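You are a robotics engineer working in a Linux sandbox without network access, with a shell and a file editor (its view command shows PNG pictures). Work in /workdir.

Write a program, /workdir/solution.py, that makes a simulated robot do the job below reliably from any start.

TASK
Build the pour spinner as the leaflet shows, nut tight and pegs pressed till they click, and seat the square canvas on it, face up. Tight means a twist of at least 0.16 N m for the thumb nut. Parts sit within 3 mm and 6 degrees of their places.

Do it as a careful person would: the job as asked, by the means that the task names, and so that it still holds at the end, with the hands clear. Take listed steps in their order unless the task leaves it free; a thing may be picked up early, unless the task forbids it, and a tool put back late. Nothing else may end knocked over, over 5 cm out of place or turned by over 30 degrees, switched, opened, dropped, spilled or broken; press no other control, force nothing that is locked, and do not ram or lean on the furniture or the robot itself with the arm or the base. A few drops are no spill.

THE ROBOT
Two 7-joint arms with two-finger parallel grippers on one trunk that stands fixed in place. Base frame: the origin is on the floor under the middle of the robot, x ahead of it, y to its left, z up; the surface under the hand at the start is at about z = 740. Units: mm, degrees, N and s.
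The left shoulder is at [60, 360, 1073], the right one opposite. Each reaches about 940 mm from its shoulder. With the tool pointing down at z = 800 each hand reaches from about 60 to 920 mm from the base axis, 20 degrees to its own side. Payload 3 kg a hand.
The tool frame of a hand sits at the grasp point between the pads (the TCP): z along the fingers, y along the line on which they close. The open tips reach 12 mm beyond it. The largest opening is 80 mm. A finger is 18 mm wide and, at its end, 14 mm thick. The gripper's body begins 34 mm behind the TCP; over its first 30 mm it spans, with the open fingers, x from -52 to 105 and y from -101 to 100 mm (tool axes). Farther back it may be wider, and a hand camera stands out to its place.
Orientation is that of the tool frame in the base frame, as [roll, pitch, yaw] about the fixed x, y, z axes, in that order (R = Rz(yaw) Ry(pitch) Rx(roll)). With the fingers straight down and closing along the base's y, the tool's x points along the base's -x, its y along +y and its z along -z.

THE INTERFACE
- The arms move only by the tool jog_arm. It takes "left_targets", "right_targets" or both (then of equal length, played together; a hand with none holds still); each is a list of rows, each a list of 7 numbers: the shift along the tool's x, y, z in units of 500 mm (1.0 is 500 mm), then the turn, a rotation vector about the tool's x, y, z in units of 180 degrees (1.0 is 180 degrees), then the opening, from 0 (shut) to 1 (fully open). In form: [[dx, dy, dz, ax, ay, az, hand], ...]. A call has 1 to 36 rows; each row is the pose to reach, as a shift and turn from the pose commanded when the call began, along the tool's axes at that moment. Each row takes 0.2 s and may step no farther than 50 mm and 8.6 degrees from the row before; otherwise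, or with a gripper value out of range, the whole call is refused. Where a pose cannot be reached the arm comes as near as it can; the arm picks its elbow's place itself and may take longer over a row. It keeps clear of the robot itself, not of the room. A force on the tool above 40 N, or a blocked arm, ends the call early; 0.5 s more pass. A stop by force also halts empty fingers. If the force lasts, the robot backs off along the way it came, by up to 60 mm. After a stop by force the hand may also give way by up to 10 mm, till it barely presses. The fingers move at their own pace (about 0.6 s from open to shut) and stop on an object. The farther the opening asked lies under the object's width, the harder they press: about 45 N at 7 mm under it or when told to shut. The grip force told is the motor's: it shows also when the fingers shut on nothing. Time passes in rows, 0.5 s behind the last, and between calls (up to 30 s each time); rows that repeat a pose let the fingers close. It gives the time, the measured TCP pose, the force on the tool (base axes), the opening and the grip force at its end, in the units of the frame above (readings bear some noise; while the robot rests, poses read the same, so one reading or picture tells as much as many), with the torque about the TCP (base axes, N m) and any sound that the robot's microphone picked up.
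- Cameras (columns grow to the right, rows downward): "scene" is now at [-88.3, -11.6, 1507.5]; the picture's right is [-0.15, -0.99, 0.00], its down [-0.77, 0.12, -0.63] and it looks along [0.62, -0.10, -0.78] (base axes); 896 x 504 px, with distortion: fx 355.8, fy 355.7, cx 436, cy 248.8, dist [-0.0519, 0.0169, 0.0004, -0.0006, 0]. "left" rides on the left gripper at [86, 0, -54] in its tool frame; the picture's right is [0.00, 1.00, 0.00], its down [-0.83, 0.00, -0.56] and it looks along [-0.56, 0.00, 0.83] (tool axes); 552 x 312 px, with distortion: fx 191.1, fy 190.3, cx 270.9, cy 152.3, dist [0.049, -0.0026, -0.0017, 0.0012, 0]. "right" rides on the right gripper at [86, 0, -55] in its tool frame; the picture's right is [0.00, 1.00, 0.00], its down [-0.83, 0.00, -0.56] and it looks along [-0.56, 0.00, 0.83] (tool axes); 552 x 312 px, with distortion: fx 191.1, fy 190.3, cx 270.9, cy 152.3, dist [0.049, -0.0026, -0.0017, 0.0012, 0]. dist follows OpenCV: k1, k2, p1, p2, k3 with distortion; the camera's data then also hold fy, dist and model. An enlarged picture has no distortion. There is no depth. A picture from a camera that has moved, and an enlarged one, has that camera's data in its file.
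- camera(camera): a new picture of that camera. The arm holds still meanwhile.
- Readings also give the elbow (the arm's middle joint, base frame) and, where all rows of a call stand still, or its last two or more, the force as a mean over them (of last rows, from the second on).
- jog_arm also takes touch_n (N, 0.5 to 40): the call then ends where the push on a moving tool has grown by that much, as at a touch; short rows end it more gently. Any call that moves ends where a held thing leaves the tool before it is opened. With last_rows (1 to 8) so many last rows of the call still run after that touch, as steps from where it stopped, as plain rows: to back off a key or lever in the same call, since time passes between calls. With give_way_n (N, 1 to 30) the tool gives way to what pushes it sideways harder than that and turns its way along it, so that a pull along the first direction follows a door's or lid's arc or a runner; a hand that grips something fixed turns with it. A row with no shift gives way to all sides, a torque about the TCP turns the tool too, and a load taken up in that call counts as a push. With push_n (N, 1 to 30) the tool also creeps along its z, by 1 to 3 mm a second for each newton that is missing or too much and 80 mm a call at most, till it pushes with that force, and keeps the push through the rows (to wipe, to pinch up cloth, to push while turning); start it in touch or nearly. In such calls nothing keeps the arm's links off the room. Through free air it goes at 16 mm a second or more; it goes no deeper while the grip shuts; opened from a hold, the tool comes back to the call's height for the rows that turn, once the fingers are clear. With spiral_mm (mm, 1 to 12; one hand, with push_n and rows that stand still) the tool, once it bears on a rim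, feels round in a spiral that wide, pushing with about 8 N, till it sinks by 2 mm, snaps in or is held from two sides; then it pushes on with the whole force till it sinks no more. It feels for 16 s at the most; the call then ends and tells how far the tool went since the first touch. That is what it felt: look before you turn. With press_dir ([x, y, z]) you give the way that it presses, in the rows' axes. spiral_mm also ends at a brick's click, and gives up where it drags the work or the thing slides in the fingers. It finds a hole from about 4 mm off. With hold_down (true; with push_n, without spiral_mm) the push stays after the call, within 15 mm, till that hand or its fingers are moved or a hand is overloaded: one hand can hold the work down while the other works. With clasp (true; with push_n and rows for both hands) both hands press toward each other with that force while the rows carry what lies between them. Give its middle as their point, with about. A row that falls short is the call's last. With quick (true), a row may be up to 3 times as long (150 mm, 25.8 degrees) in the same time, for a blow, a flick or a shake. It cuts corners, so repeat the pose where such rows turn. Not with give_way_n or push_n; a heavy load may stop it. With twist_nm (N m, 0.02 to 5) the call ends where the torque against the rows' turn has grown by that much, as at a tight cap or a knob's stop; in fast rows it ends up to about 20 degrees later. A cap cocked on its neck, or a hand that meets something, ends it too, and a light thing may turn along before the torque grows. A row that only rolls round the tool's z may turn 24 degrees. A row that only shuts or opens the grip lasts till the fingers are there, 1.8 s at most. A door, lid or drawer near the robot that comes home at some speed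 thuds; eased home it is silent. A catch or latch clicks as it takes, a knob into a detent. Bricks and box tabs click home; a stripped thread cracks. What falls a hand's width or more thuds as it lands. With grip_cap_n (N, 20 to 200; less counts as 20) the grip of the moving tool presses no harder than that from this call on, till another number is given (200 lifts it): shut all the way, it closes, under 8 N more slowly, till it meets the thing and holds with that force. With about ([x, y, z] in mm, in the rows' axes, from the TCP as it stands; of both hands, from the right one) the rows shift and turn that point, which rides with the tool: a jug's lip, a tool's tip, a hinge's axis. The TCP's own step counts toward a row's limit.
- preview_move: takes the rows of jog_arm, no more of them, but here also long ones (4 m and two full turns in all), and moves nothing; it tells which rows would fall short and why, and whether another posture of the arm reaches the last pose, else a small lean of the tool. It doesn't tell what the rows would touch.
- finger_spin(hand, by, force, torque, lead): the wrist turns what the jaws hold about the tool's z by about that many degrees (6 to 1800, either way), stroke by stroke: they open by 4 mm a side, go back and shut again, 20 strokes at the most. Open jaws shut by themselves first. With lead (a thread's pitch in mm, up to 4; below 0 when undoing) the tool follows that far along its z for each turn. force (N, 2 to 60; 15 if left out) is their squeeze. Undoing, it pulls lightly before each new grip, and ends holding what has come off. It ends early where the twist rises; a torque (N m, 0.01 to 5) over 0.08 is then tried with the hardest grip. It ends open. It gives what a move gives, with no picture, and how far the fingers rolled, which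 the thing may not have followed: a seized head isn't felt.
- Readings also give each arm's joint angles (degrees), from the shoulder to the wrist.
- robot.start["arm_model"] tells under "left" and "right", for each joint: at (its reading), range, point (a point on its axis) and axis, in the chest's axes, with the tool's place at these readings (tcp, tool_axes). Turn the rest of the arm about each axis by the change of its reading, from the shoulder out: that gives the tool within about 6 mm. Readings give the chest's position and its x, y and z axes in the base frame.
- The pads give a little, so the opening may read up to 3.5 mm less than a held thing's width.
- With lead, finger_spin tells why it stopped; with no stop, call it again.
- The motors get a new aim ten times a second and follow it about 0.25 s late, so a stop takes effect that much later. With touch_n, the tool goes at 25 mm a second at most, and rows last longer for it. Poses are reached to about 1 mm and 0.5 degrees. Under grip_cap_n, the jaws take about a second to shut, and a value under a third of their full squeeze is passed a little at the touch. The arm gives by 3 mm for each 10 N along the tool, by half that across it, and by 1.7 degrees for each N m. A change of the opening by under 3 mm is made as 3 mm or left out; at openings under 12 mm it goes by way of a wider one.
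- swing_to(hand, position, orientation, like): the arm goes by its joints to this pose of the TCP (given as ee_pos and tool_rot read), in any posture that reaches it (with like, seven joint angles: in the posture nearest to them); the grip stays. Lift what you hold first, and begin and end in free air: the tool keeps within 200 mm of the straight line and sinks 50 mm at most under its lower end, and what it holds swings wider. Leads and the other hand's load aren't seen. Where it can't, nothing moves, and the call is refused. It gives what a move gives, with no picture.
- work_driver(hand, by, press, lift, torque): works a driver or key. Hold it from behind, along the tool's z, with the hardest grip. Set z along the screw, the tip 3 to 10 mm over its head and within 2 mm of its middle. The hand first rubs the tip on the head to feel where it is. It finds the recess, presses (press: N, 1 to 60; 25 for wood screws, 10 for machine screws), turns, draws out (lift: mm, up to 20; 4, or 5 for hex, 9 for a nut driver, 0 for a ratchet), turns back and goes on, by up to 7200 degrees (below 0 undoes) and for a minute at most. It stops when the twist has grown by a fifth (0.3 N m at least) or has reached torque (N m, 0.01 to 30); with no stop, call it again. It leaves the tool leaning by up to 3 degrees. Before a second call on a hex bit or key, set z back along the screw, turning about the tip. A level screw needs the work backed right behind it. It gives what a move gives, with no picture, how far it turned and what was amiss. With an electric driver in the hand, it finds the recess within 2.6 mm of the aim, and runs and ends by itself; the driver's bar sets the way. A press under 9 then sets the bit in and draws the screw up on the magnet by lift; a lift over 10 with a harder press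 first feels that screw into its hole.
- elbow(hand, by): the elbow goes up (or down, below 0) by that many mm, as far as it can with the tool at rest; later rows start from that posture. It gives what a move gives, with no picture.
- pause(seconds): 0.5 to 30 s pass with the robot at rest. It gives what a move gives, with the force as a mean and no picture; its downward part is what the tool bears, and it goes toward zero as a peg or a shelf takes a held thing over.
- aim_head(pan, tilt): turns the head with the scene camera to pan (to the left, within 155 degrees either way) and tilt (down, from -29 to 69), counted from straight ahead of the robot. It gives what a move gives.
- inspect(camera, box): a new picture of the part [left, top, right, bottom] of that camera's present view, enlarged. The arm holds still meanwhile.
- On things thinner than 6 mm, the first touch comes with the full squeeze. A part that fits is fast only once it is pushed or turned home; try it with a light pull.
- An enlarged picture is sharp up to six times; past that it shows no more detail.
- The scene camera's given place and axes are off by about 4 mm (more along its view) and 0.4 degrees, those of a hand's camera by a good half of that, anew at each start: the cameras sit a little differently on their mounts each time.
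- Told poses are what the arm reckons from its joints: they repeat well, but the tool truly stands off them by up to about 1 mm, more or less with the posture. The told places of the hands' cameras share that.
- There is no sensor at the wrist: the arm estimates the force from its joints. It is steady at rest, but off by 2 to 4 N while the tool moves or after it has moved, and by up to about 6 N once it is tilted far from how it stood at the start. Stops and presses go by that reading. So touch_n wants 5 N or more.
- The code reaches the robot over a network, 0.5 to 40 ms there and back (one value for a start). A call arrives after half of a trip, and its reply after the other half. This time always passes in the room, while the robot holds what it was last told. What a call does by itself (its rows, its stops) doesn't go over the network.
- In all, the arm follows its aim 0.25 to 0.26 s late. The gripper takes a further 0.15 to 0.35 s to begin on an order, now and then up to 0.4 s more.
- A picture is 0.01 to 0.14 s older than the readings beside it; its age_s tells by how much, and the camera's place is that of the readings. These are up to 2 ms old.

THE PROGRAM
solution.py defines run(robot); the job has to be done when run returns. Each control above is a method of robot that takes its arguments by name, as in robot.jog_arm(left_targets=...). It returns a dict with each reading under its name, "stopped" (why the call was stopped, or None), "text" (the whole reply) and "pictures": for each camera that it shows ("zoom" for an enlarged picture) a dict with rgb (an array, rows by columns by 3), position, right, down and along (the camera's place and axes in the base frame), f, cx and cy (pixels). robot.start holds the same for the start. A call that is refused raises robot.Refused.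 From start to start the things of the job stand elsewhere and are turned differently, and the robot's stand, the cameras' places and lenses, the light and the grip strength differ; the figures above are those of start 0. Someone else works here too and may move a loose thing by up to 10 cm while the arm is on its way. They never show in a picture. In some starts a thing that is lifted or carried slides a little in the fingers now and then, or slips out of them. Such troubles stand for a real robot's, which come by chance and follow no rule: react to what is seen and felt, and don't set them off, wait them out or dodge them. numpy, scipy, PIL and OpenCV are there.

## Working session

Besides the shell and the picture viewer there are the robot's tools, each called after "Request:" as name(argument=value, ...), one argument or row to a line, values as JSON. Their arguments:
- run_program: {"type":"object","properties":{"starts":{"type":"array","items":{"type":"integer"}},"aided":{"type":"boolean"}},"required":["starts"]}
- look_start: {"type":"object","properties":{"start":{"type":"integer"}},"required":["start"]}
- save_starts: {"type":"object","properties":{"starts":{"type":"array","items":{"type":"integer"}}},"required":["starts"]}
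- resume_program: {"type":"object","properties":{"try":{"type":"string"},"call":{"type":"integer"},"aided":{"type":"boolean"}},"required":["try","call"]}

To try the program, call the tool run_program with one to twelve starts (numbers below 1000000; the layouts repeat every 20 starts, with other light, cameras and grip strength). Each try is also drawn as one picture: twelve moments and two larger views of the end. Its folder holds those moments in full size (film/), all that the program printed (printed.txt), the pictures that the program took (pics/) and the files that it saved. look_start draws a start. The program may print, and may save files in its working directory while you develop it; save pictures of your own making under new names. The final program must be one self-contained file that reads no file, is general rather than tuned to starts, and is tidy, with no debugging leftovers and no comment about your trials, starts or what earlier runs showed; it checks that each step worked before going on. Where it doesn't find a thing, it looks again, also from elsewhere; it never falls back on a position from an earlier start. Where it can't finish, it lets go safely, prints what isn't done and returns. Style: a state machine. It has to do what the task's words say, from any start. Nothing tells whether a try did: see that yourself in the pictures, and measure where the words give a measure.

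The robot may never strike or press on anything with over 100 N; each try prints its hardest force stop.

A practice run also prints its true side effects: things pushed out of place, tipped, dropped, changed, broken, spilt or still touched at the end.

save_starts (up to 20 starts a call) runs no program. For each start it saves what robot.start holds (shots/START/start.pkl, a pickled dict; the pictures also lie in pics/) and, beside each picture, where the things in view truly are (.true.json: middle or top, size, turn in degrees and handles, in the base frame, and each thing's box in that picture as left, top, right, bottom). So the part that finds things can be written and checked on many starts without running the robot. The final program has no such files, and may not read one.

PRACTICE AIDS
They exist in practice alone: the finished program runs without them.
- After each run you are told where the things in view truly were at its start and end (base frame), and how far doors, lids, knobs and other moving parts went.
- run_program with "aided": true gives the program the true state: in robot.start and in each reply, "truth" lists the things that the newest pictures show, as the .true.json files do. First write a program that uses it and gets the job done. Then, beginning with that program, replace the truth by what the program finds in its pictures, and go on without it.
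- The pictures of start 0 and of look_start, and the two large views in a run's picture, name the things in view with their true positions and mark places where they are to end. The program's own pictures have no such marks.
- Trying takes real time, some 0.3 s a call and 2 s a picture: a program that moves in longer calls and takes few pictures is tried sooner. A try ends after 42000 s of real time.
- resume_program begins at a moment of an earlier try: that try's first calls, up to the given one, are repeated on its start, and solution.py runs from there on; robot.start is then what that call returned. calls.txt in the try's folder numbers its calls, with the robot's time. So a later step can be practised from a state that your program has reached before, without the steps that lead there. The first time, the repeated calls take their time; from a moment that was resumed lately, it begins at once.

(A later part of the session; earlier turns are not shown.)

View /workdir/pics/m.png

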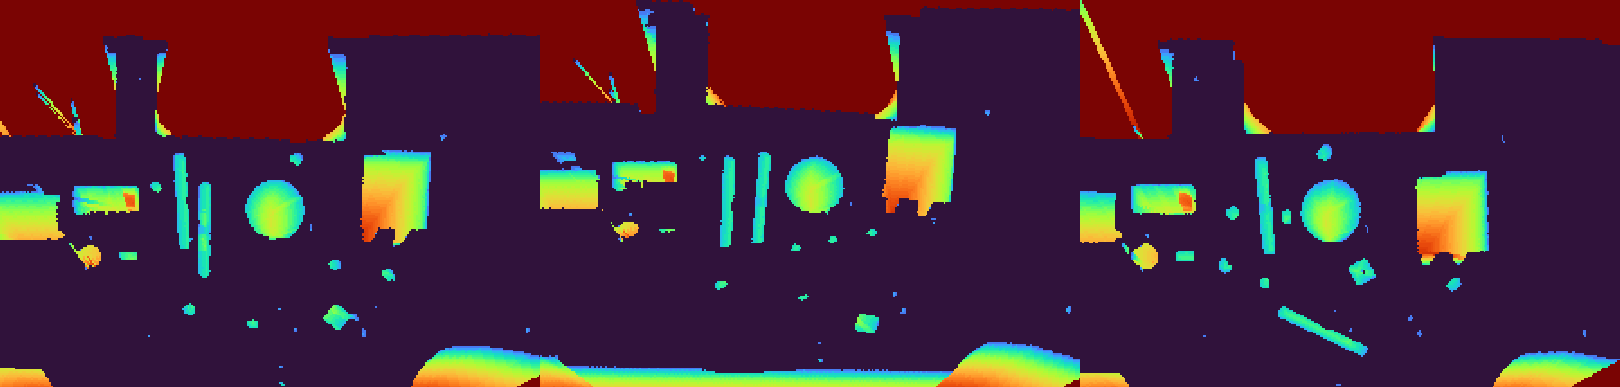

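```bash
cd /workdir && ls -la . src dev runs && cat src/00_head.py src/10_geom.py src/20_shape.py src/25_kit.py
```

```text
.:
total 52
drwxr-xr-x  8 agent agent  4096 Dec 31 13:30 .
drwxr-xr-x 22 root  root   4096 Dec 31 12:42 ..
drwxr-xr-x  2 agent agent  4096 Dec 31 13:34 dev
drwxr-xr-x  2 agent agent  4096 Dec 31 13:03 pics
drwxr-xr-x 16 agent agent  4096 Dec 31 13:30 runs
drwxr-xr-x 12 agent agent  4096 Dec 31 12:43 shots
-rw-r--r--  1 agent agent 13800 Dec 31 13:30 solution.py
drwxr-xr-x  2 agent agent  4096 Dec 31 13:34 src
drwxr-xr-x  3 agent agent  4096 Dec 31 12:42 start0

dev:
total 52
drwxr-xr-x 2 agent agent 4096 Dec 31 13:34 .
drwxr-xr-x 8 agent agent 4096 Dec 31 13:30 ..
-rw-r--r-- 1 agent agent  806 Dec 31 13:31 base.py
-rw-r--r-- 1 agent agent 4420 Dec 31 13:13 ex3.py
-rw-r--r-- 1 agent agent 2802 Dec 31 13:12 lib0.py
-rw-r--r-- 1 agent agent  818 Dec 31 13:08 m1.py
-rw-r--r-- 1 agent agent 2950 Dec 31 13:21 m2.py
-rw-r--r-- 1 agent agent  882 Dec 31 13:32 m3.py
-rw-r--r-- 1 agent agent 3066 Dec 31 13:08 meas.py
-rw-r--r-- 1 agent agent  649 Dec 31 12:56 mont.py
-rw-r--r-- 1 agent agent 1458 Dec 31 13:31 t1.py
-rw-r--r-- 1 agent agent 1962 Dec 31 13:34 t2.py

runs:
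total 64
drwxr-xr-x 16 agent agent 4096 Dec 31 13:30 .
drwxr-xr-x  8 agent agent 4096 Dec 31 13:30 ..
drwxr-xr-x  3 agent agent 4096 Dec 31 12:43 002_start1
drwxr-xr-x  4 agent agent 4096 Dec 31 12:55 003_start0
drwxr-xr-x  4 agent agent 4096 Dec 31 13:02 004_start0
drwxr-xr-x  4 agent agent 4096 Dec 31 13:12 005_start0
drwxr-xr-x  4 agent agent 4096 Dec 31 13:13 006_start0
drwxr-xr-x  3 agent agent 4096 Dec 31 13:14 007_start0
drwxr-xr-x  4 agent agent 4096 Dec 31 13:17 008_start0
drwxr-xr-x  4 agent agent 4096 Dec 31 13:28 009_start0
drwxr-xr-x  4 agent agent 4096 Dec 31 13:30 010_start0
drwxr-xr-x  4 agent agent 4096 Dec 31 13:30 010_start1
drwxr-xr-x  4 agent agent 4096 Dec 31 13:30 010_start3
drwxr-xr-x  4 agent agent 4096 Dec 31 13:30 010_start4
drwxr-xr-x  4 agent agent 4096 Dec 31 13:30 010_start5
drwxr-xr-x  4 agent agent 4096 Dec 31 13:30 010_start6

src:
total 52
drwxr-xr-x 2 agent agent 4096 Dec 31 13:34 .
drwxr-xr-x 8 agent agent 4096 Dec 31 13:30 ..
-rw-r--r-- 1 agent agent  287 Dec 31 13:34 00_head.py
-rw-r--r-- 1 agent agent 2740 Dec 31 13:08 10_geom.py
-rw-r--r-- 1 agent agent 4888 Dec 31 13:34 20_shape.py
-rw-r--r-- 1 agent agent 3502 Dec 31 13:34 25_kit.py
-rw-r--r-- 1 agent agent 2400 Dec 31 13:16 30_kin.py
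-rw-r--r-- 1 agent agent 5358 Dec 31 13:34 40_view.py
-rw-r--r-- 1 agent agent 9627 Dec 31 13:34 45_fit.py
"""Builds the pour spinner from its kit and seats the square canvas on it."""

import math
from collections import namedtuple
from functools import cached_property

import cv2
import numpy as np
from scipy.spatial import ConvexHull, cKDTree
from scipy.spatial.transform import Rotation

# ------------------------------------------------------------------ geometry

UP = np.array([0.0, 0.0, 1.0])


def vec(*values):
    return np.array(values, float)


def unit(v):
    v = np.asarray(v, float)
    return v / np.maximum(np.linalg.norm(v, axis=-1, keepdims=True), 1e-12)


def norm(v):
    return float(np.linalg.norm(v))


def turn(rotvec):
    """Rotation matrix of a rotation vector in degrees."""
    return cv2.Rodrigues(np.radians(np.asarray(rotvec, float)))[0]


def turn_of(R):
    """Rotation vector, in degrees, of a rotation matrix."""
    return Rotation.from_matrix(R).as_rotvec(degrees=True)


def heading(degrees):
    return vec(math.cos(math.radians(degrees)), math.sin(math.radians(degrees)), 0)


def bearing(v):
    return math.degrees(math.atan2(v[1], v[0]))


def wrap(degrees, period=360.0):
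    return (degrees + period / 2) % period - period / 2


def angle_between(a, b):
    return math.degrees(math.acos(float(np.clip(unit(a) @ unit(b), -1, 1))))


def turn_onto(a, b):
    """The smallest rotation that takes direction a to direction b."""
    return turn(unit(np.cross(a, b)) * angle_between(a, b))


class Pose:
    """A rigid transform: position p and rotation matrix R."""

    def __init__(self, p=(0, 0, 0), R=None):
        self.p = np.array(p, float)
        self.R = np.eye(3) if R is None else R

    def __matmul__(self, other):
        return Pose(self.p + self.R @ other.p, self.R @ other.R)

    def __call__(self, points):
        return np.asarray(points, float) @ self.R.T + self.p

    def inv(self):
        return Pose(-self.R.T @ self.p, self.R.T)

    def shifted(self, by):
        return Pose(self.p + by, self.R)

    def raised(self, by):
        return self.shifted(UP * by)

    def at_height(self, z):
        return self.raised(z - self.p[2])

    def turned(self, R, about=None):
        about = self.p if about is None else about
        return Pose(about + R @ (self.p - about), R @ self.R)

    def toward(self, other, share):
        return Pose(self.p + (other.p - self.p) * share, turn(turn_of(other.R @ self.R.T) * share) @ self.R)

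    def gap(self, other):
        """Distance in mm and angle in degrees to another pose."""
        cosine = (np.sum(self.R * other.R) - 1) / 2
        return norm(other.p - self.p), math.degrees(math.acos(min(1.0, max(-1.0, cosine))))

    @property
    def yaw(self):
        return bearing(self.R[:, 0])

    @property
    def tilt(self):
        return angle_between(self.R[:, 2], UP)


def level(p, yaw=0.0):
    return Pose(p, turn(UP * yaw))


def fingers_down(yaw):
    """Tool axes with the fingers down and the hand camera looking toward the bearing yaw."""
    return turn(UP * yaw) @ np.diag([-1.0, 1.0, -1.0])


# ------------------------------------------------------------------ shapes

class Shape:
    """A rigid thing as sampled edges, round walls and convex solids, in its own frame."""

    def __init__(self, spacing=1.5):
        self.spacing = spacing
        self.points = np.zeros((0, 3))
        self.tangents = np.zeros((0, 3))
        self.walls = []
        self.solids = []
        self.hulls = []

    def _add(self, points, tangents):
        self.points = np.vstack([self.points, points])
        self.tangents = np.vstack([self.tangents, tangents])
        return self

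    def _segment(self, a, b):
        count = max(2, int(norm(b - a) / self.spacing))
        share = ((np.arange(count) + 0.5) / count)[:, None]
        return a + (b - a) * share, np.tile(unit(b - a), (count, 1))

    def line(self, a, b):
        return self._add(*self._segment(vec(*a), vec(*b)))

    def circle(self, radius, z, x=0.0):
        count = max(24, int(2 * math.pi * radius / self.spacing))
        a = np.arange(count) * 2 * math.pi / count
        points = np.column_stack([x + radius * np.cos(a), radius * np.sin(a), np.full(count, float(z))])
        return self._add(points, np.column_stack([-np.sin(a), np.cos(a), 0 * a]))

    def solid(self, corners):
        corners = np.array(corners, float)
        self.hulls.append(corners)
        self.solids.append(np.unique(np.round(ConvexHull(corners).equations, 5), axis=0))
        return self

    def block(self, xs, ys, zs, taper=0.0, edges="top side foot"):
        def ring(z, inset):
            x0, x1, y0, y1 = min(xs) + inset, max(xs) - inset, min(ys) + inset, max(ys) - inset
            return [(x0, y0, z), (x1, y0, z), (x1, y1, z), (x0, y1, z)]
        foot, top = ring(zs[0], 0), ring(zs[1], taper)
        for k in range(4):
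            for kind, a, b in (("foot", foot[k - 1], foot[k]), ("top", top[k - 1], top[k]), ("side", foot[k], top[k])):
                if kind in edges:
                    self.line(a, b)
        return self.solid(foot + top)

    def round(self, radii, zs, x=0.0, edges="top side foot"):
        for kind, radius, z in zip(("foot", "top"), radii, zs):
            if kind in edges:
                self.circle(radius, z, x)
        if "side" in edges:
            self.walls.append((x, radii, zs))
        return self.solid([vec(x, 0, z) + radius * heading(a)
                           for radius, z in zip(radii, zs) for a in range(0, 360, 10)])

    def add(self, other, pose, edges=True):
        """Takes in another shape; without edges it only hides what lies behind it."""
        for corners in other.hulls:
            self.solid(pose(corners))
        return self._add(pose(other.points), other.tangents @ pose.R.T) if edges else self

    def hides(self, points, eye, inset=0.12):
        """Which of the points lie behind or inside the solids, seen from eye."""
        hidden = np.zeros(len(points), bool)
        for planes in self.solids:
            near = points @ planes[:, :3].T + planes[:, 3] + inset
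            rate = planes[:, :3] @ eye + planes[:, 3] + inset - near
            crossing = -near / np.where(np.abs(rate) < 1e-9, 1e-9, rate)
            enter = np.where(rate <= -1e-9, crossing, 0).max(1).clip(0)
            leave = np.where(rate > -1e-9, crossing, 1).min(1).clip(None, 1)
            hidden |= enter < leave
        return hidden

    def outline(self, eye):
        """Points and tangents of all the edges that show from eye."""
        points, tangents = [self.points], [self.tangents]
        for x, (r0, r1), (z0, z1) in self.walls:
            sight = eye - vec(x, 0, z0)
            cosine = (r0 + (r1 - r0) * sight[2] / (z1 - z0)) / max(norm(sight[:2]), 1e-6)
            if abs(cosine) < 0.95:
                for side in (-1, 1):
                    out = heading(bearing(sight) + side * math.degrees(math.acos(cosine)))
                    line = self._segment(vec(x, 0, z0) + r0 * out, vec(x, 0, z1) + r1 * out)
                    points.append(line[0])
                    tangents.append(line[1])
        points, tangents = np.vstack(points), np.vstack(tangents)
        shown = ~self.hides(points, eye)
        return points[shown], tangents[shown]

    @cached_property
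    def corners(self):
        return np.vstack(self.hulls)

    @cached_property
    def middle(self):
        return (self.points.min(0) + self.points.max(0)) / 2

    @cached_property
    def cloud(self):
        """Points that fill the shape, for keeping clear of it."""
        axes = [np.linspace(low + 0.2, high - 0.2, int((high - low) / 6) + 2)
                for low, high in zip(self.corners.min(0), self.corners.max(0))]
        grid = np.stack(np.meshgrid(*axes), -1).reshape(-1, 3)
        inside = np.any([(grid @ planes[:, :3].T + planes[:, 3]).max(1) < 0 for planes in self.solids], axis=0)
        return np.vstack([grid[inside], self.points[::4]])


# ------------------------------------------------------------------ the kit (mm)

DISC_TOP, RING_TOP, HUB_FLOOR, CROSS_TOP = 12.0, 24.0, 40.0, 56.0
SPINDLE_SHOULDER, SPINDLE_TOP = 68.4, 81.0
STUD_REACH, STUD_HEIGHT, PEG_BODY = 88.5, 10.0, 20.0
REST_TOP, REST_HALF_WIDTH, CANVAS_HALF, CANVAS_THICKNESS = 35.0, 43.0, 90.0, 16.0


def base_shape():
    shape = Shape(1.5).round((70, 70), (0, DISC_TOP))
    shape.spacing = 0.6
    shape.round((6, 6), (DISC_TOP, SPINDLE_SHOULDER), edges="top side")
    shape.round((4, 4), (SPINDLE_SHOULDER, 79.2), edges="top side")
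    return shape.round((4, 3), (79.2, SPINDLE_TOP), edges="top")


def hub_shape():
    shape = Shape(1).block((-25, 25), (-25, 25), (0, 15.8)).circle(6.7, 15.8).circle(6.7, 0)
    for x, y in ((1, 1), (1, -1), (-1, 1), (-1, -1)):
        xs, ys = (12.5 * x, 25 * x), (12.5 * y, 25 * y)
        shape.block(xs, ys, (15, 26), edges="top side").block(xs, ys, (26, 29), 2, "top side")
    return shape


def arm_shape(bridge):
    shape = Shape(1.5).block((-12.4, 12.4), (-12, 12), bridge)
    for side in (-1, 1):
        shape.block((12.4 * side, 104 * side), (-12, 12), (0, 15.8))
    shape.spacing = 0.8
    for x in (-STUD_REACH, STUD_REACH):
        shape.round((4, 4), (15.8, 24.5), x, "top side").round((4, 2.5), (24.5, 26), x, "top")
    return shape.circle(6.6, bridge[0]).circle(6.6, bridge[1])


def peg_shape():
    shape = Shape(0.8).round((12, 12), (0, PEG_BODY)).circle(4.4, 0)
    shape.round((5, 5), (PEG_BODY, 24.2), edges="side foot")
    return shape.round((5, 2), (24.2, 29), edges="side top")


def rest_shape():
    shape = Shape(3)
    for side in (-1, 1):
        shape.block((-95, 95), (27 * side, REST_HALF_WIDTH * side), (0, REST_TOP))
    return shape


def leaflet_shape():
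    """The leaning board, from the middle of its foot."""
    return Shape(6).add(Shape(6).block((0, 7), (-210, 210), (0, 293)), Pose(UP * 2, turn((0, 26, 0))))


def pads_shape(opening):
    """The edges of the finger pads that the hand's own camera sees, in the tool frame."""
    shape = Shape(0.5)
    for side in (-1, 1):
        face, root, back = (side * (opening / 2 + depth) for depth in (1.0, 8.4, 9.5))
        shape.line((8.75, back, -5), (8.75, back, 8)).line((8, root, -6), (-8, root, -6))
        shape.line((-8.75, face, -6), (-8.75, root, -6)).line((8.75, face, 9.2), (8.75, root, 9.2))
    return shape


SHAPES = {
    "base": base_shape(),
    "ring": Shape(0.8).round((18, 18), (0, 12)).circle(6.5, 12).circle(6.5, 0),
    "hub": hub_shape(),
    "blue arm": arm_shape((0, 7.7)),
    "orange arm": arm_shape((8.2, 15.8)),
    "nut": Shape(0.8).round((14.5, 14.5), (0, 14)),
    "peg": peg_shape(),
    "canvas": Shape(3).block((-CANVAS_HALF, CANVAS_HALF), (-CANVAS_HALF, CANVAS_HALF), (0, CANVAS_THICKNESS)),
    "rest": rest_shape(),
    "leaflet": leaflet_shape(),
}


def finger_boxes(opening):
    """The two fingers as boxes (x, y and z ranges) in the tool frame."""
    boxes = []
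    for side in (-1, 1):
        for width, inner, outer, zs in ((9, 0, 14, (-6, 12)), (10, 8, 20, (-14, -6)), (11, 12, 26, (-34, -14))):
            boxes.append(((-width, width), sorted((side * (opening / 2 + inner), side * (opening / 2 + outer))), zs))
    return boxes


HAND_BOXES = [
    ((-20, 20), (-94, 94), (-40, -34)), ((-21, 21), (-100, 100), (-125, -40)),
    ((-52, -28), (-17, 17), (-80, -45)), ((78, 98), (-15, 15), (-82, -51)),
    ((30, 110), (-15, 15), (-96, -62)), ((-45, 45), (-45, 45), (-290, -105)),
]
```

```bash
cd /workdir && cat src/30_kin.py src/40_view.py src/45_fit.py
```

```text
# ------------------------------------------------------------------ kinematics

class Chain:
    """The joints of one arm, from the robot's arm model."""

    def __init__(self, model, chest):
        self.zero = vec(*model["at"])
        self.low, self.high = np.array(model["range"], float).T
        self.points = chest(model["point"])
        self.axes = unit(model["axis"]) @ chest.R.T
        self.tool = chest @ Pose(model["tcp"], turn(turn_of(np.array(model["tool_axes"]).T)))
        self.shoulder = self.points[0]

    def forward(self, q):
        """The tool's pose, and a point and the axis of each joint."""
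        R, p = np.eye(3), np.zeros(3)
        points, axes = np.empty((7, 3)), np.empty((7, 3))
        for k, (point, axis) in enumerate(zip(self.points, self.axes)):
            points[k], axes[k] = R @ point + p, R @ axis
            R = R @ turn(axis * (q[k] - self.zero[k]))
            p = points[k] - R @ point
        return Pose(p, R) @ self.tool, points, axes

    def slack(self, q):
        """Degrees left to the nearest joint end."""
        return float(min((q - self.low).min(), (self.high - q).min()))

    def solve(self, pose, q, rounds=30):
        """The posture near q that reaches the pose, or None."""
        q = np.array(q, float)
        for _ in range(rounds):
            tool, points, axes = self.forward(q)
            spin = cv2.Rodrigues(pose.R @ tool.R.T)[0].ravel()
            error = np.concatenate([(pose.p - tool.p) / 300, spin])
            if norm(error) < 1e-3:
                return q
            J = np.vstack([np.cross(axes, tool.p - points).T / 300, axes.T])
            step = np.degrees(J.T @ np.linalg.solve(J @ J.T + 1e-3 * np.eye(6), error))
            q = np.clip(q + step * min(1, 20 / np.abs(step).max()), self.low, self.high)
        return None

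    def follow(self, q, poses):
        """Postures along straight moves through the poses, or None where one falls short."""
        here, postures = self.forward(q)[0], []
        for pose in poses:
            distance, angle = here.gap(pose)
            count = max(1, math.ceil(max(distance / 70, angle / 15)))
            for k in range(1, count + 1):
                q = self.solve(here.toward(pose, k / count), q, 12)
                if q is None:
                    return None
                postures.append(q)
            here = pose
        return postures


# ------------------------------------------------------------------ pictures

COLOURS = {
    "bench": lambda green, red, light: (np.abs(green) < 0.055) & (red > -0.13) & (red < 0.2),
    "base": lambda green, red, light: (green < -0.055) & (np.abs(red) < 0.35) & (light < -0.3),
    "ring": lambda green, red, light: (green < -0.05) & (green > -0.22) & (red > 0.01) & (red < 0.3),
    "hub": lambda green, red, light: (green < -0.06) & (green > -0.25) & (red > -0.2) & (red < 0.05),
    "blue arm": lambda green, red, light: red < -0.55,
    "orange arm": lambda green, red, light: (red > 0.75) & (green > -0.28 * red) & (green < 0.06 * red),
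    "nut": lambda green, red, light: (red > 0.4) & (green > 0.07 * red),
    "peg": lambda green, red, light: (red > 0.45) & (green < -0.33 * red),
    "canvas": lambda green, red, light: (green < -0.055) & (np.abs(red - 0.1) < 0.15) & (light > -0.25),
}


def camera_pose(picture):
    axes = np.column_stack([picture["right"], picture["down"], picture["along"]])
    return Pose(picture["position"], turn(turn_of(axes)))


class View:
    """A picture with its camera; cover is a shape, in the base frame, that blocks part of the sight."""

    def __init__(self, picture, pose=None, bench_tint=None, cover=None):
        self.picture = picture
        self.rgb = np.asarray(picture["rgb"])
        self.height, self.width = self.rgb.shape[:2]
        self.pose = pose or camera_pose(picture)
        self.bench_tint = bench_tint
        self.cover = cover or Shape()

    def project(self, points):
        q = self.pose.inv()(points)
        depth = np.maximum(q[..., 2], 1e-3)
        x, y = (q[..., 0] / depth).clip(-2.5, 2.5), (q[..., 1] / depth).clip(-2.5, 2.5)
        if self.picture.get("dist") is not None:
            k1, k2, p1, p2, k3 = self.picture["dist"]
            r2 = np.minimum(x * x + y * y, 4)
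            gain = 1 + r2 * (k1 + r2 * (k2 + r2 * k3))
            x, y = (x * gain + 2 * p1 * x * y + p2 * (r2 + 2 * x * x),
                    y * gain + p1 * (r2 + 2 * y * y) + 2 * p2 * x * y)
        f = self.picture["f"]
        return np.stack([x * f + self.picture["cx"], y * self.picture.get("fy", f) + self.picture["cy"]], -1)

    def inside(self, uv, border=2):
        u, v = uv[..., 0], uv[..., 1]
        return (u >= border) & (v >= border) & (u < self.width - 1 - border) & (v < self.height - 1 - border)

    def scale(self, point):
        """Pixels per mm at a point."""
        return self.picture["f"] / max(self.pose.inv()(point)[2], 20)

    def box(self, points, margin):
        """The box to enlarge so as to show the points with a margin in mm."""
        uv = self.project(points).clip(0, (self.width, self.height))
        size = vec(self.width, self.height)
        extent = np.ptp(uv, axis=0) + 2 * margin * self.scale(np.mean(points, axis=0))
        half = size * np.clip((extent / size).max(), 1 / 6, 0.95) / 2
        middle = np.clip((uv.min(0) + uv.max(0)) / 2, half, size - half)
        return [int(value) for value in (*(middle - half), *(middle + half))]

    @staticmethod
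    def sample(image, uv):
        return cv2.remap(image, uv.astype(np.float32), None, cv2.INTER_LINEAR, borderMode=cv2.BORDER_REPLICATE)

    @cached_property
    def smooth(self):
        return cv2.GaussianBlur(self.rgb.astype(np.float32), (0, 0), 0.9)

    @cached_property
    def grain(self):
        """The change of colour per pixel below which an edge is taken for noise."""
        slope = np.linalg.norm(self.smooth[::3, 2:] - self.smooth[::3, :-2], axis=2) / 2
        return max(1.5, 2.0 * float(np.median(slope)))

    @cached_property
    def tint(self):
        """Per pixel: green against magenta, red against blue, and the log of the brightness."""
        r, g, b = np.moveaxis(np.log(self.smooth + 8), -1, 0)
        return np.dstack([g - (r + b) / 2, r - b, (r + g + b) / 3])

    def mask(self, kind):
        """The pixels that have the colour of a kind of thing, judged against the bench's colour."""
        green, red, light = np.moveaxis(self.tint - self.bench_tint, -1, 0)
        return COLOURS[kind](green, red, light).astype(np.uint8)

    def on_plane(self, uv, z):
        """Where the ray through a pixel meets the height z."""
        f = self.picture["f"]
        lens = np.array([[f, 0, self.picture["cx"]], [0, self.picture.get("fy", f), self.picture["cy"]], [0, 0, 1]])
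        dist = self.picture.get("dist")
        x, y = cv2.undistortPoints(vec(*uv)[None, None], lens, None if dist is None else vec(*dist)).ravel()
        ray = self.pose.R @ vec(x, y, 1)
        return self.pose.p + ray * (z - self.pose.p[2]) / min(ray[2], -1e-3)

    def plan(self, image, points):
        """The image laid out over a grid of points, and which of them the picture covers."""
        uv = self.project(points)
        return self.sample(image.astype(np.float32), uv), self.inside(uv)

    def silhouette(self, shape, pose, corner, zoom, size):
        """The shape's filled outline in a window of the picture."""
        image = np.zeros((size, size), np.uint8)
        uv = np.round((self.project(pose(shape.corners)) - corner) * zoom * 16).astype(np.int32)
        for hull in np.split(uv, np.cumsum([len(corners) for corners in shape.hulls])[:-1]):
            cv2.fillConvexPoly(image, cv2.convexHull(hull), 1, shift=4)
        return image


# ------------------------------------------------------------------ fitting shapes to pictures

Fit = namedtuple("Fit", "pose score")

# How far a fit may stray from its guess: mm along and degrees about three axes.
ON_SUPPORT = (20, 20, 0.3, 0.01, 0.01, 20)
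ROUND_ON_SUPPORT = (20, 20, 0.3, 0.01, 0.01, 0.01)
ANYWHERE = (20, 20, 20, 20, 20, 20)


def match_edges(shape, pose, view, reach):
    """Pairs the shape's visible edges with edges in the picture, within reach mm.

    Gives for each sample its place, the direction across the edge, the pixels
    per mm, the miss in pixels and whether an edge was found at all.
    """
    points, tangents = shape.outline(pose.inv()(view.pose.p))
    points, tangents = pose(points), tangents @ pose.R.T
    shown = view.inside(view.project(points), 4) & ~view.cover.hides(points, view.pose.p, -0.8)
    points, tangents = points[shown], tangents[shown]
    if not len(points):
        return points, points, np.zeros(0), np.zeros(0), np.zeros(0, bool)
    uv = view.project(points)
    along = unit(view.project(points + 0.05 * tangents) - uv)
    normal = along[:, ::-1] * (-1, 1)
    across = unit(np.cross(points - view.pose.p, tangents))
    scale = np.sum((view.project(points + 0.05 * across) - uv) * normal, axis=1) / 0.05

    span = max(3, round(reach * float(np.median(np.abs(scale)))))
    steps = np.arange(-span - 2, span + 3)
    lines = uv[:, None] + steps[None, :, None] * normal[:, None]
    profile = sum(view.sample(view.smooth, lines + slide * along[:, None]) for slide in (-2, 0, 2)) / 3
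    slope = np.linalg.norm(profile[:, 2:] - profile[:, :-2], axis=2) / 2
    before, here, after = slope[:, :-2], slope[:, 1:-1], slope[:, 2:]
    peak = (here >= before) & (here > after) & (here > view.grain)
    offset = steps[2:-2] + 0.5 * (before - after) / np.minimum(before - 2 * here + after, -1e-6)
    merit = peak * np.sqrt(here) * np.exp(-1.5 * (steps[2:-2] / span) ** 2)
    best = np.arange(len(points)), merit.argmax(1)
    return points, across, scale, offset[best], peak[best]


def refine(shape, guess, views, freedom, axes=np.eye(3), reach=3.0):
    """Moves a guessed pose till the shape's edges lie on those of the pictures.

    The score is the share of its visible edges that then do.
    """
    pose, strayed, stiffness = guess, np.zeros(6), 1 / vec(*freedom) ** 2
    for reach in [reach] + list(np.geomspace(reach, 0.4, 6)):
        points, across, scale, miss, found = map(
            np.concatenate, zip(*(match_edges(shape, pose, view, reach) for view in views)))
        if found.sum() < 20:
            return Fit(guess, 0.0)
        pivot = pose(shape.middle)
        J = np.hstack([across @ axes, np.radians(np.cross(points - pivot, across) @ axes)]) * scale[:, None]
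        J, miss, scale = J[found], miss[found], np.abs(scale[found])
        step = np.zeros(6)
        for _ in range(6):
            weight = 1 / (1 + ((miss - J @ step) / np.maximum(reach * scale / 3, 1)) ** 2) ** 2
            weight /= (3 + reach * scale) ** 2
            step = np.linalg.solve(J.T @ (J * weight[:, None]) + np.diag(stiffness),
                                   J.T @ (weight * miss) - stiffness * strayed)
        strayed += step
        pose = pose.turned(turn(axes @ step[3:]), pivot).shifted(axes @ step[:3])
    return Fit(pose, float(np.sum(np.abs(miss - J @ step) < np.maximum(0.35 * scale, 1.2)) / len(found)))


def best_fit(fits):
    return max(fits, key=lambda fit: fit.score, default=Fit(None, 0.0))


def resting_turns(kind):
    """The ways in which a part can lie on a flat top."""
    flips = {
        "ring": [((0, 0, 0), 1), ((0, 90, 0), 180)],
        "nut": [((0, 0, 0), 1), ((0, 90, 0), 180)],
        "peg": [((0, 0, 0), 1), ((0, 90, 0), 360), ((0, 138, 0), 360)],
        "hub": [((0, 0, 0), 90), ((0, 90, 0), 360), ((0, 180, 0), 90)],
    }.get(kind, [((0, 0, 0), 180), ((90, 0, 0), 360), ((133, 0, 0), 360)])
    step = 4 if kind.endswith("arm") else 10
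    return [[turn(UP * yaw) @ turn(flip) for yaw in range(0, period, step)] for flip, period in flips]


def centroid(mask):
    return vec(columns.mean(), rows.mean()) if len(rows) else vec(*mask.shape) / 2


def guess_from_blob(view, kind, blob, support):
    """Resting poses whose outlines cover a blob best, as fits scored by their overlap."""
    shape, size = SHAPES[kind], 96
    middle = centroid(blob)
    zoom = size / (2.4 * np.linalg.norm(np.argwhere(blob)[:, ::-1] - middle, axis=1).max())
    corner = middle - size / 2 / zoom
    window = cv2.warpAffine(blob, np.array([[zoom, 0, -corner[0] * zoom], [0, zoom, -corner[1] * zoom]]), (size, size))
    guesses = []
    for turns in resting_turns(kind):
        height = support - ((shape.corners - shape.middle) @ turns[0][2]).min()
        fits = []
        for R in turns:
            aim = middle
            for _ in range(2):
                pose = Pose(view.on_plane(aim, height) - R @ shape.middle, R)
                drawn = view.silhouette(shape, pose, corner, zoom, size)
                aim = aim + (size / 2 - centroid(drawn)) / zoom
            fits.append(Fit(pose, np.sum(drawn & window) / max(np.sum(drawn | window), 1)))
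        guesses += [fit for k, fit in enumerate(fits)
                    if fit.score >= max(fits[k - 1].score, fits[(k + 1) % len(fits)].score)]
    return sorted(guesses, key=lambda fit: -fit.score)[:6]


def find_parts(view, kind, support, wanted):
    """All parts of a kind that lie on the height support in a picture, at places that wanted accepts."""
    shape = SHAPES[kind]
    extent = np.sort(np.ptp(shape.corners, axis=0))
    scale = view.scale(view.on_plane((view.width / 2, view.height / 2), support))
    mask = view.mask(kind)
    for operation, mm in ((cv2.MORPH_CLOSE, 1.0), (cv2.MORPH_OPEN, 1.5)):
        side = 2 * max(1, round(mm * scale)) + 1
        mask = cv2.morphologyEx(mask, operation, cv2.getStructuringElement(cv2.MORPH_ELLIPSE, (side, side)))
    found = []
    for contour in cv2.findContours(mask, cv2.RETR_EXTERNAL, cv2.CHAIN_APPROX_SIMPLE)[0]:
        place = view.on_plane(contour[:, 0].mean(0), support + extent[0] / 2)
        area = cv2.contourArea(contour) / view.scale(place) ** 2
        if not (wanted(place) and 0.4 * extent[0] < area / extent[2] < 2.5 * extent[1]):
            continue
        guesses = guess_from_blob(view, kind, cv2.drawContours(np.zeros_like(mask), [contour], 0, 1, -1), support)
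        fits = []
        for guess in guesses:
            if guess.score > max(0.6, guesses[0].score - 0.12):
                fit = refine(shape, guess.pose, [view], ON_SUPPORT)
                fits.append(Fit(fit.pose, (fit.score + guess.score) / 2))
        found.append(best_fit(fits))
    return sorted((fit for fit in found if fit.score > 0.6), key=lambda fit: -fit.score)


PLAN_CELL = 4.0


def plan_grid(z):
    """Points over the part of the bench that the arms work on."""
    x, y = np.meshgrid(np.arange(220, 1080, PLAN_CELL), np.arange(-680, 520, PLAN_CELL), indexing="ij")
    return np.dstack([x, y, np.full(x.shape, float(z))])


def match_footprint(inner, outer, grid, depth, yaws):
    """Where a flat footprint is best filled by the plan inner and bordered by the plan outer.

    depth(x, y) tells how far outside the footprint a point lies.
    """
    x, y = np.mgrid[-60:61, -60:61] * PLAN_CELL
    fits = []
    for yaw in yaws:
        cosine, sine, _ = heading(yaw)
        outside = depth(x * cosine + y * sine, y * cosine - x * sine)
        core, rim = ((outside > low) & (outside < high) for low, high in ((-30, 0), (0, 14)))
        score = sum(cv2.filter2D(image, -1, kernel / kernel.sum(), borderType=cv2.BORDER_CONSTANT)
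                    for image, kernel in ((inner, core), (outer, rim))) / 2
        fits.append(Fit(level(grid.reshape(-1, 3)[score.argmax()], yaw), float(score.max())))
    return best_fit(fits)


def find_flat(view, kind, foot):
    """The base or the canvas in a wide picture, standing on the height foot."""
    top, depth, yaws = {
        "base": (DISC_TOP, lambda x, y: np.hypot(x, y) - 71, [0]),
        "canvas": (CANVAS_THICKNESS, lambda x, y: np.maximum(abs(x), abs(y)) - CANVAS_HALF - 2, range(-45, 45, 3)),
    }[kind]
    grid = plan_grid(foot + top / 2)
    inner, outer = (np.multiply(*view.plan(view.mask(name), grid)) for name in (kind, "bench"))
    match = match_footprint(inner, outer, grid, depth, yaws)
    fit = refine(SHAPES[kind], match.pose.at_height(foot), [view], ON_SUPPORT, reach=8)
    return Fit(fit.pose, match.score)


def carve_heights(views, bench):
    """Over each cell of the plan, the lowest height at which some picture sees through to the bench."""
    grid = plan_grid(bench)
    heights = np.full(grid.shape[:2], 270.0, np.float32)
    for view in views:
        bare = cv2.morphologyEx(view.mask("bench"), cv2.MORPH_OPEN, np.ones((3, 3), np.uint8))
        for height in range(0, 270, 6):
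            free, shown = view.plan(bare, grid + UP * height)
            heights[shown & (free > 0.5) & (heights > height)] = height
    return heights


def find_leaflet(heights, base):
    """The leaflet that stands behind the base, from the bench that it hides."""
    grid = plan_grid(base.p[2])
    behind = (grid[..., 0] > base.p[0] + 100) & (grid[..., 0] < base.p[0] + 260)
    behind &= np.abs(grid[..., 1] - base.p[1]) < 340
    hidden, bare = (np.float32(behind & cells) for cells in (heights > 0, heights == 0))
    return match_footprint(hidden, bare, grid, lambda x, y: np.where(x < 50, np.maximum(-x, abs(y) - 210), 99),
                           range(-10, 11))
```

```bash
cd /workdir && cat dev/base.py dev/lib0.py dev/t2.py dev/mont.py; cat solution.py | head -80
```

```text
import glob, pickle, json, sys, time
for _f in sorted(glob.glob('/workdir/src/*.py')): exec(compile(open(_f).read(),_f,'exec'))
np.set_printoptions(precision=2,suppress=True,linewidth=170)
def truth(s):
    seen={}
    for f in glob.glob(f'/workdir/shots/{s%20}/pics/*.true.json'):
        for t in json.load(open(f))['things']: seen[(t['name'],tuple(t['centre']))]=t
    return list(seen.values())
def grid(ims,cols,f='/workdir/pics/m.png'):
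    h=max(i.shape[0] for i in ims); w=max(i.shape[1] for i in ims)
    ims=[cv2.copyMakeBorder(np.ascontiguousarray(i if i.ndim==3 else np.dstack([i]*3)).astype(np.uint8),0,h-i.shape[0],0,w-i.shape[1],0) for i in ims]
    while len(ims)%cols: ims.append(ims[0]*0)
    cv2.imwrite(f,np.vstack([np.hstack(ims[i:i+cols]) for i in range(0,len(ims),cols)])[...,::-1])
import numpy as np, cv2, pickle
from scipy.spatial.transform import Rotation as Rot
def pose_of(r,h):
    return np.array(r[h+'_ee_pos'],float), Rot.from_euler('xyz',r[h+'_tool_rot'],degrees=True).as_matrix()
def down(yaw=0):
    return Rot.from_euler('z',yaw,degrees=True).as_matrix()@np.diag([-1.,1,-1])
def rows_to(p0,R0,p1,R1,w,step=45,turn=8):
    d=R0.T@(np.array(p1,float)-p0); rv=Rot.from_matrix(R0.T@R1).as_rotvec(degrees=True)
    n=max(1,int(np.ceil(max(np.linalg.norm(d)/step,np.linalg.norm(rv)/turn))))
    return [[*(d*k/n/500).tolist(),*(rv*k/n/180).tolist(),w] for k in range(1,n+1)]
class Dev:
    def __init__(s,robot):
        s.robot=robot; s.r=robot.start; s.w={h:min(1,robot.start[h+'_width']/80) for h in('left','right')}; s.log=[]
    def pose(s,h): return pose_of(s.r,h)
    def go(s,h,p,R,w=None,**kw):
        if w is not None: s.w[h]=w/80
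        p0,R0=s.pose(h); rows=rows_to(p0,R0,p,R,s.w[h],kw.pop('step',45),kw.pop('turn',8))
        s.r=s.robot.jog_arm(**{h+'_targets':rows},**kw)
        p1,R1=s.pose(h)
        print('go',np.round(p,1),'err',np.round(p1-p,1),np.round(Rot.from_matrix(R1@R.T).as_rotvec(degrees=True),1),s.r['stopped'],'F',s.r[h+'_ft_force'],'w',s.r[h+'_width'],s.r[h+'_finger_force'])
        return s.r
    def zoom(s,h,P,rad,tag):
        p,R=s.pose(h); c=p+R@np.array([86,0,-54.5]); A=R@np.array([[0,1,0],[-.8265,0,-.563],[-.563,0,.8265]]).T
        q=A.T@(np.array(P)-c); x,y=q[:2]/q[2]; k=1+.049*(x*x+y*y); u,v=270.9+191*x*k,152.3+190.3*y*k
        hh=max(26,191*rad/q[2]); ww=hh*552/312
        u=np.clip(u,ww,552-ww); v=np.clip(v,hh,312-hh)
        r=s.robot.inspect(camera=h,box=[int(u-ww),int(v-hh),int(u+ww),int(v+hh)])
        s.log.append(dict(tag=tag,pic=r['pictures']['zoom'],pose=(p,R),read={k:v for k,v in s.r.items() if k!='pictures'})); print(tag,r['text'],r['pictures']['zoom']['rgb'].shape,list(r.keys()))
    def shot(s,h,tag):
        r=s.robot.camera(camera=h); s.log.append(dict(tag=tag,pic=r['pictures'][h],pose=s.pose(h) if h!='scene' else None,read={k:v for k,v in s.r.items() if k!='pictures'}))
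    def save(s): pickle.dump(s.log,open('log.pkl','wb'))
    def settle(s): s.r=s.robot.pause(seconds=0.5)
def tilted(yaw,t): return down(yaw)@Rot.from_euler('y',t,degrees=True).as_matrix()
def scene_zoom(d,P,rad,tag):
    c=d.robot.start['pictures']['scene']; A=np.column_stack([c['right'],c['down'],c['along']]); q=A.T@(np.array(P)-c['position']); x,y=q[:2]/q[2]; k=1+c['dist'][0]*(x*x+y*y)
    u,v=c['cx']+c['f']*x*k,c['cy']+c['f']*y*k; hh=c['f']*rad/q[2]; ww=hh*16/9
    r=d.robot.inspect(camera='scene',box=[int(max(0,u-ww)),int(max(0,v-hh)),int(min(896,u+ww)),int(min(504,v+hh))])
    d.log.append(dict(tag=tag,pic=r['pictures']['zoom'],pose=d.pose('right'),read={k:v for k,v in d.r.items() if k!='pictures'})); return r
exec(open('dev/base.py').read())
L=[l for l in pickle.load(open('runs/004_start0/log.pkl','rb')) if l['tag']=='fingers']
for l in L:
    C=Pose(*l['pose']).inv()@camera_pose(l['pic']); f=refine(pads_shape(l['read']['right_width']),Pose(),[View(l['pic'],C)],(9,9,9,.01,.01,.01),reach=4)
    print((f.pose.inv()@C).p,f.score)
names={'ring':'thrust ring','hub':'slotted hub','blue arm':'blue spinner arm','orange arm':'orange spinner arm','nut':'thumb nut','peg':'canvas peg'}
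ims=[]
for s in (0,1,3,4,5,6):
    L=pickle.load(open(f'runs/010_start{s}/log.pkl','rb')); V=[View(l['pic']) for l in L]
    for v in V:
        t,ok=v.plan(v.tint,plan_grid(740)[20:120,50:250]); v.bench_tint=np.median(t[ok],0)
    t0=time.time(); b=find_flat(V[0],'base',740); c=find_flat(V[0],'canvas',775); print(s,'base',b.pose.p,round(b.score,2),'canvas',c.pose.p,round(c.pose.yaw,1),round(c.score,2))
    v=V[1] if s in(0,4,6) else V[0]
    for k,n in names.items():
        fs=find_parts(v,k,740,lambda p:250<p[0]<b.pose.p[0]+170 and abs(p[1]-b.pose.p[1])<450); txt=''
        for f in fs:
            m=f.pose(SHAPES[k].middle); th=min((t for t in truth(s) if t['name']==n),key=lambda t:norm(m-t['centre']))
            ya=wrap(bearing(f.pose.R[:,2])+180-th['yaw']) if k=='peg' else wrap(f.pose.yaw-th['yaw'],90) if k not in('ring','nut') else 0
            txt+=f" | {f.score:.2f} d{norm(m-th['centre']):.0f} t{f.pose.tilt:.0f} y{ya:.0f}"
        print('   ',k,txt,end='')
    print('\n    t',time.time()-t0)
    if s in (0,4,6):
        H=carve_heights(V[:1]+V[2:],740); lf=find_leaflet(H,b.pose); print('   leaflet',lf.pose.p,lf.pose.yaw,lf.score,time.time()-t0)
        f=refine(SHAPES['leaflet'],lf.pose,V[:1]+V[2:],(9,9,.1,.01,5,5),reach=10); print('   ',f.pose.p,turn_of(f.pose.R),f.score)
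        ims.append(cv2.resize(cv2.applyColorMap((np.sqrt(H/270)*255).astype(np.uint8)[::-1,::-1].copy(),cv2.COLORMAP_TURBO)[...,::-1],None,fx=1.8,fy=1.8,interpolation=0))
grid(ims,3)
import sys, cv2, numpy as np
out=sys.argv[1]; cols=int(sys.argv[2]); w=int(sys.argv[3]); fs=sys.argv[4:]
ims=[]
for f in fs:
    im=cv2.imread(f); s=w/im.shape[1]; im=cv2.resize(im,(w,int(im.shape[0]*s)),interpolation=cv2.INTER_AREA if s<1 else cv2.INTER_CUBIC)
    lab='/'.join(x for x in f.split('/') if x not in('pics','runs'))[-34:]
    cv2.putText(im,lab,(3,12),0,0.4,(0,255,255),1); ims.append(im)
rows=[]
for i in range(0,len(ims),cols):
    g=ims[i:i+cols]; h=max(x.shape[0] for x in g)
    row=np.zeros((h,w*cols,3),np.uint8)
    for k,x in enumerate(g): row[:x.shape[0],k*w:(k+1)*w]=x
    rows.append(row)
cv2.imwrite(out,np.vstack(rows))
"""Builds the pour spinner from its kit and seats the square canvas on it."""

import math
from functools import cached_property

import cv2
import numpy as np
from scipy.spatial import ConvexHull, cKDTree
from scipy.spatial.transform import Rotation

# ------------------------------------------------------------------ geometry

UP = np.array([0.0, 0.0, 1.0])


def vec(*values):
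    return np.array(values, float)


def unit(v):
    v = np.asarray(v, float)
    return v / np.maximum(np.linalg.norm(v, axis=-1, keepdims=True), 1e-12)


def norm(v):
    return float(np.linalg.norm(v))


def turn(rotvec):
    """Rotation matrix of a rotation vector in degrees."""
    return cv2.Rodrigues(np.radians(np.asarray(rotvec, float)))[0]


def turn_of(R):
    """Rotation vector, in degrees, of a rotation matrix."""
    return Rotation.from_matrix(R).as_rotvec(degrees=True)


def heading(degrees):
    return vec(math.cos(math.radians(degrees)), math.sin(math.radians(degrees)), 0)


def bearing(v):
    return math.degrees(math.atan2(v[1], v[0]))


def wrap(degrees, period=360.0):
    return (degrees + period / 2) % period - period / 2


def angle_between(a, b):
    return math.degrees(math.acos(float(np.clip(unit(a) @ unit(b), -1, 1))))


def turn_onto(a, b):
    """The smallest rotation that takes direction a to direction b."""
    return turn(unit(np.cross(a, b)) * angle_between(a, b))


class Pose:
    """A rigid transform: position p and rotation matrix R."""

    def __init__(self, p=(0, 0, 0), R=None):
        self.p = np.array(p, float)
        self.R = np.eye(3) if R is None else R

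    def __matmul__(self, other):
        return Pose(self.p + self.R @ other.p, self.R @ other.R)

    def __call__(self, points):
        return np.asarray(points, float) @ self.R.T + self.p

    def inv(self):
        return Pose(-self.R.T @ self.p, self.R.T)

    def shifted(self, by):
        return Pose(self.p + by, self.R)

    def raised(self, by):
        return self.shifted(UP * by)
```

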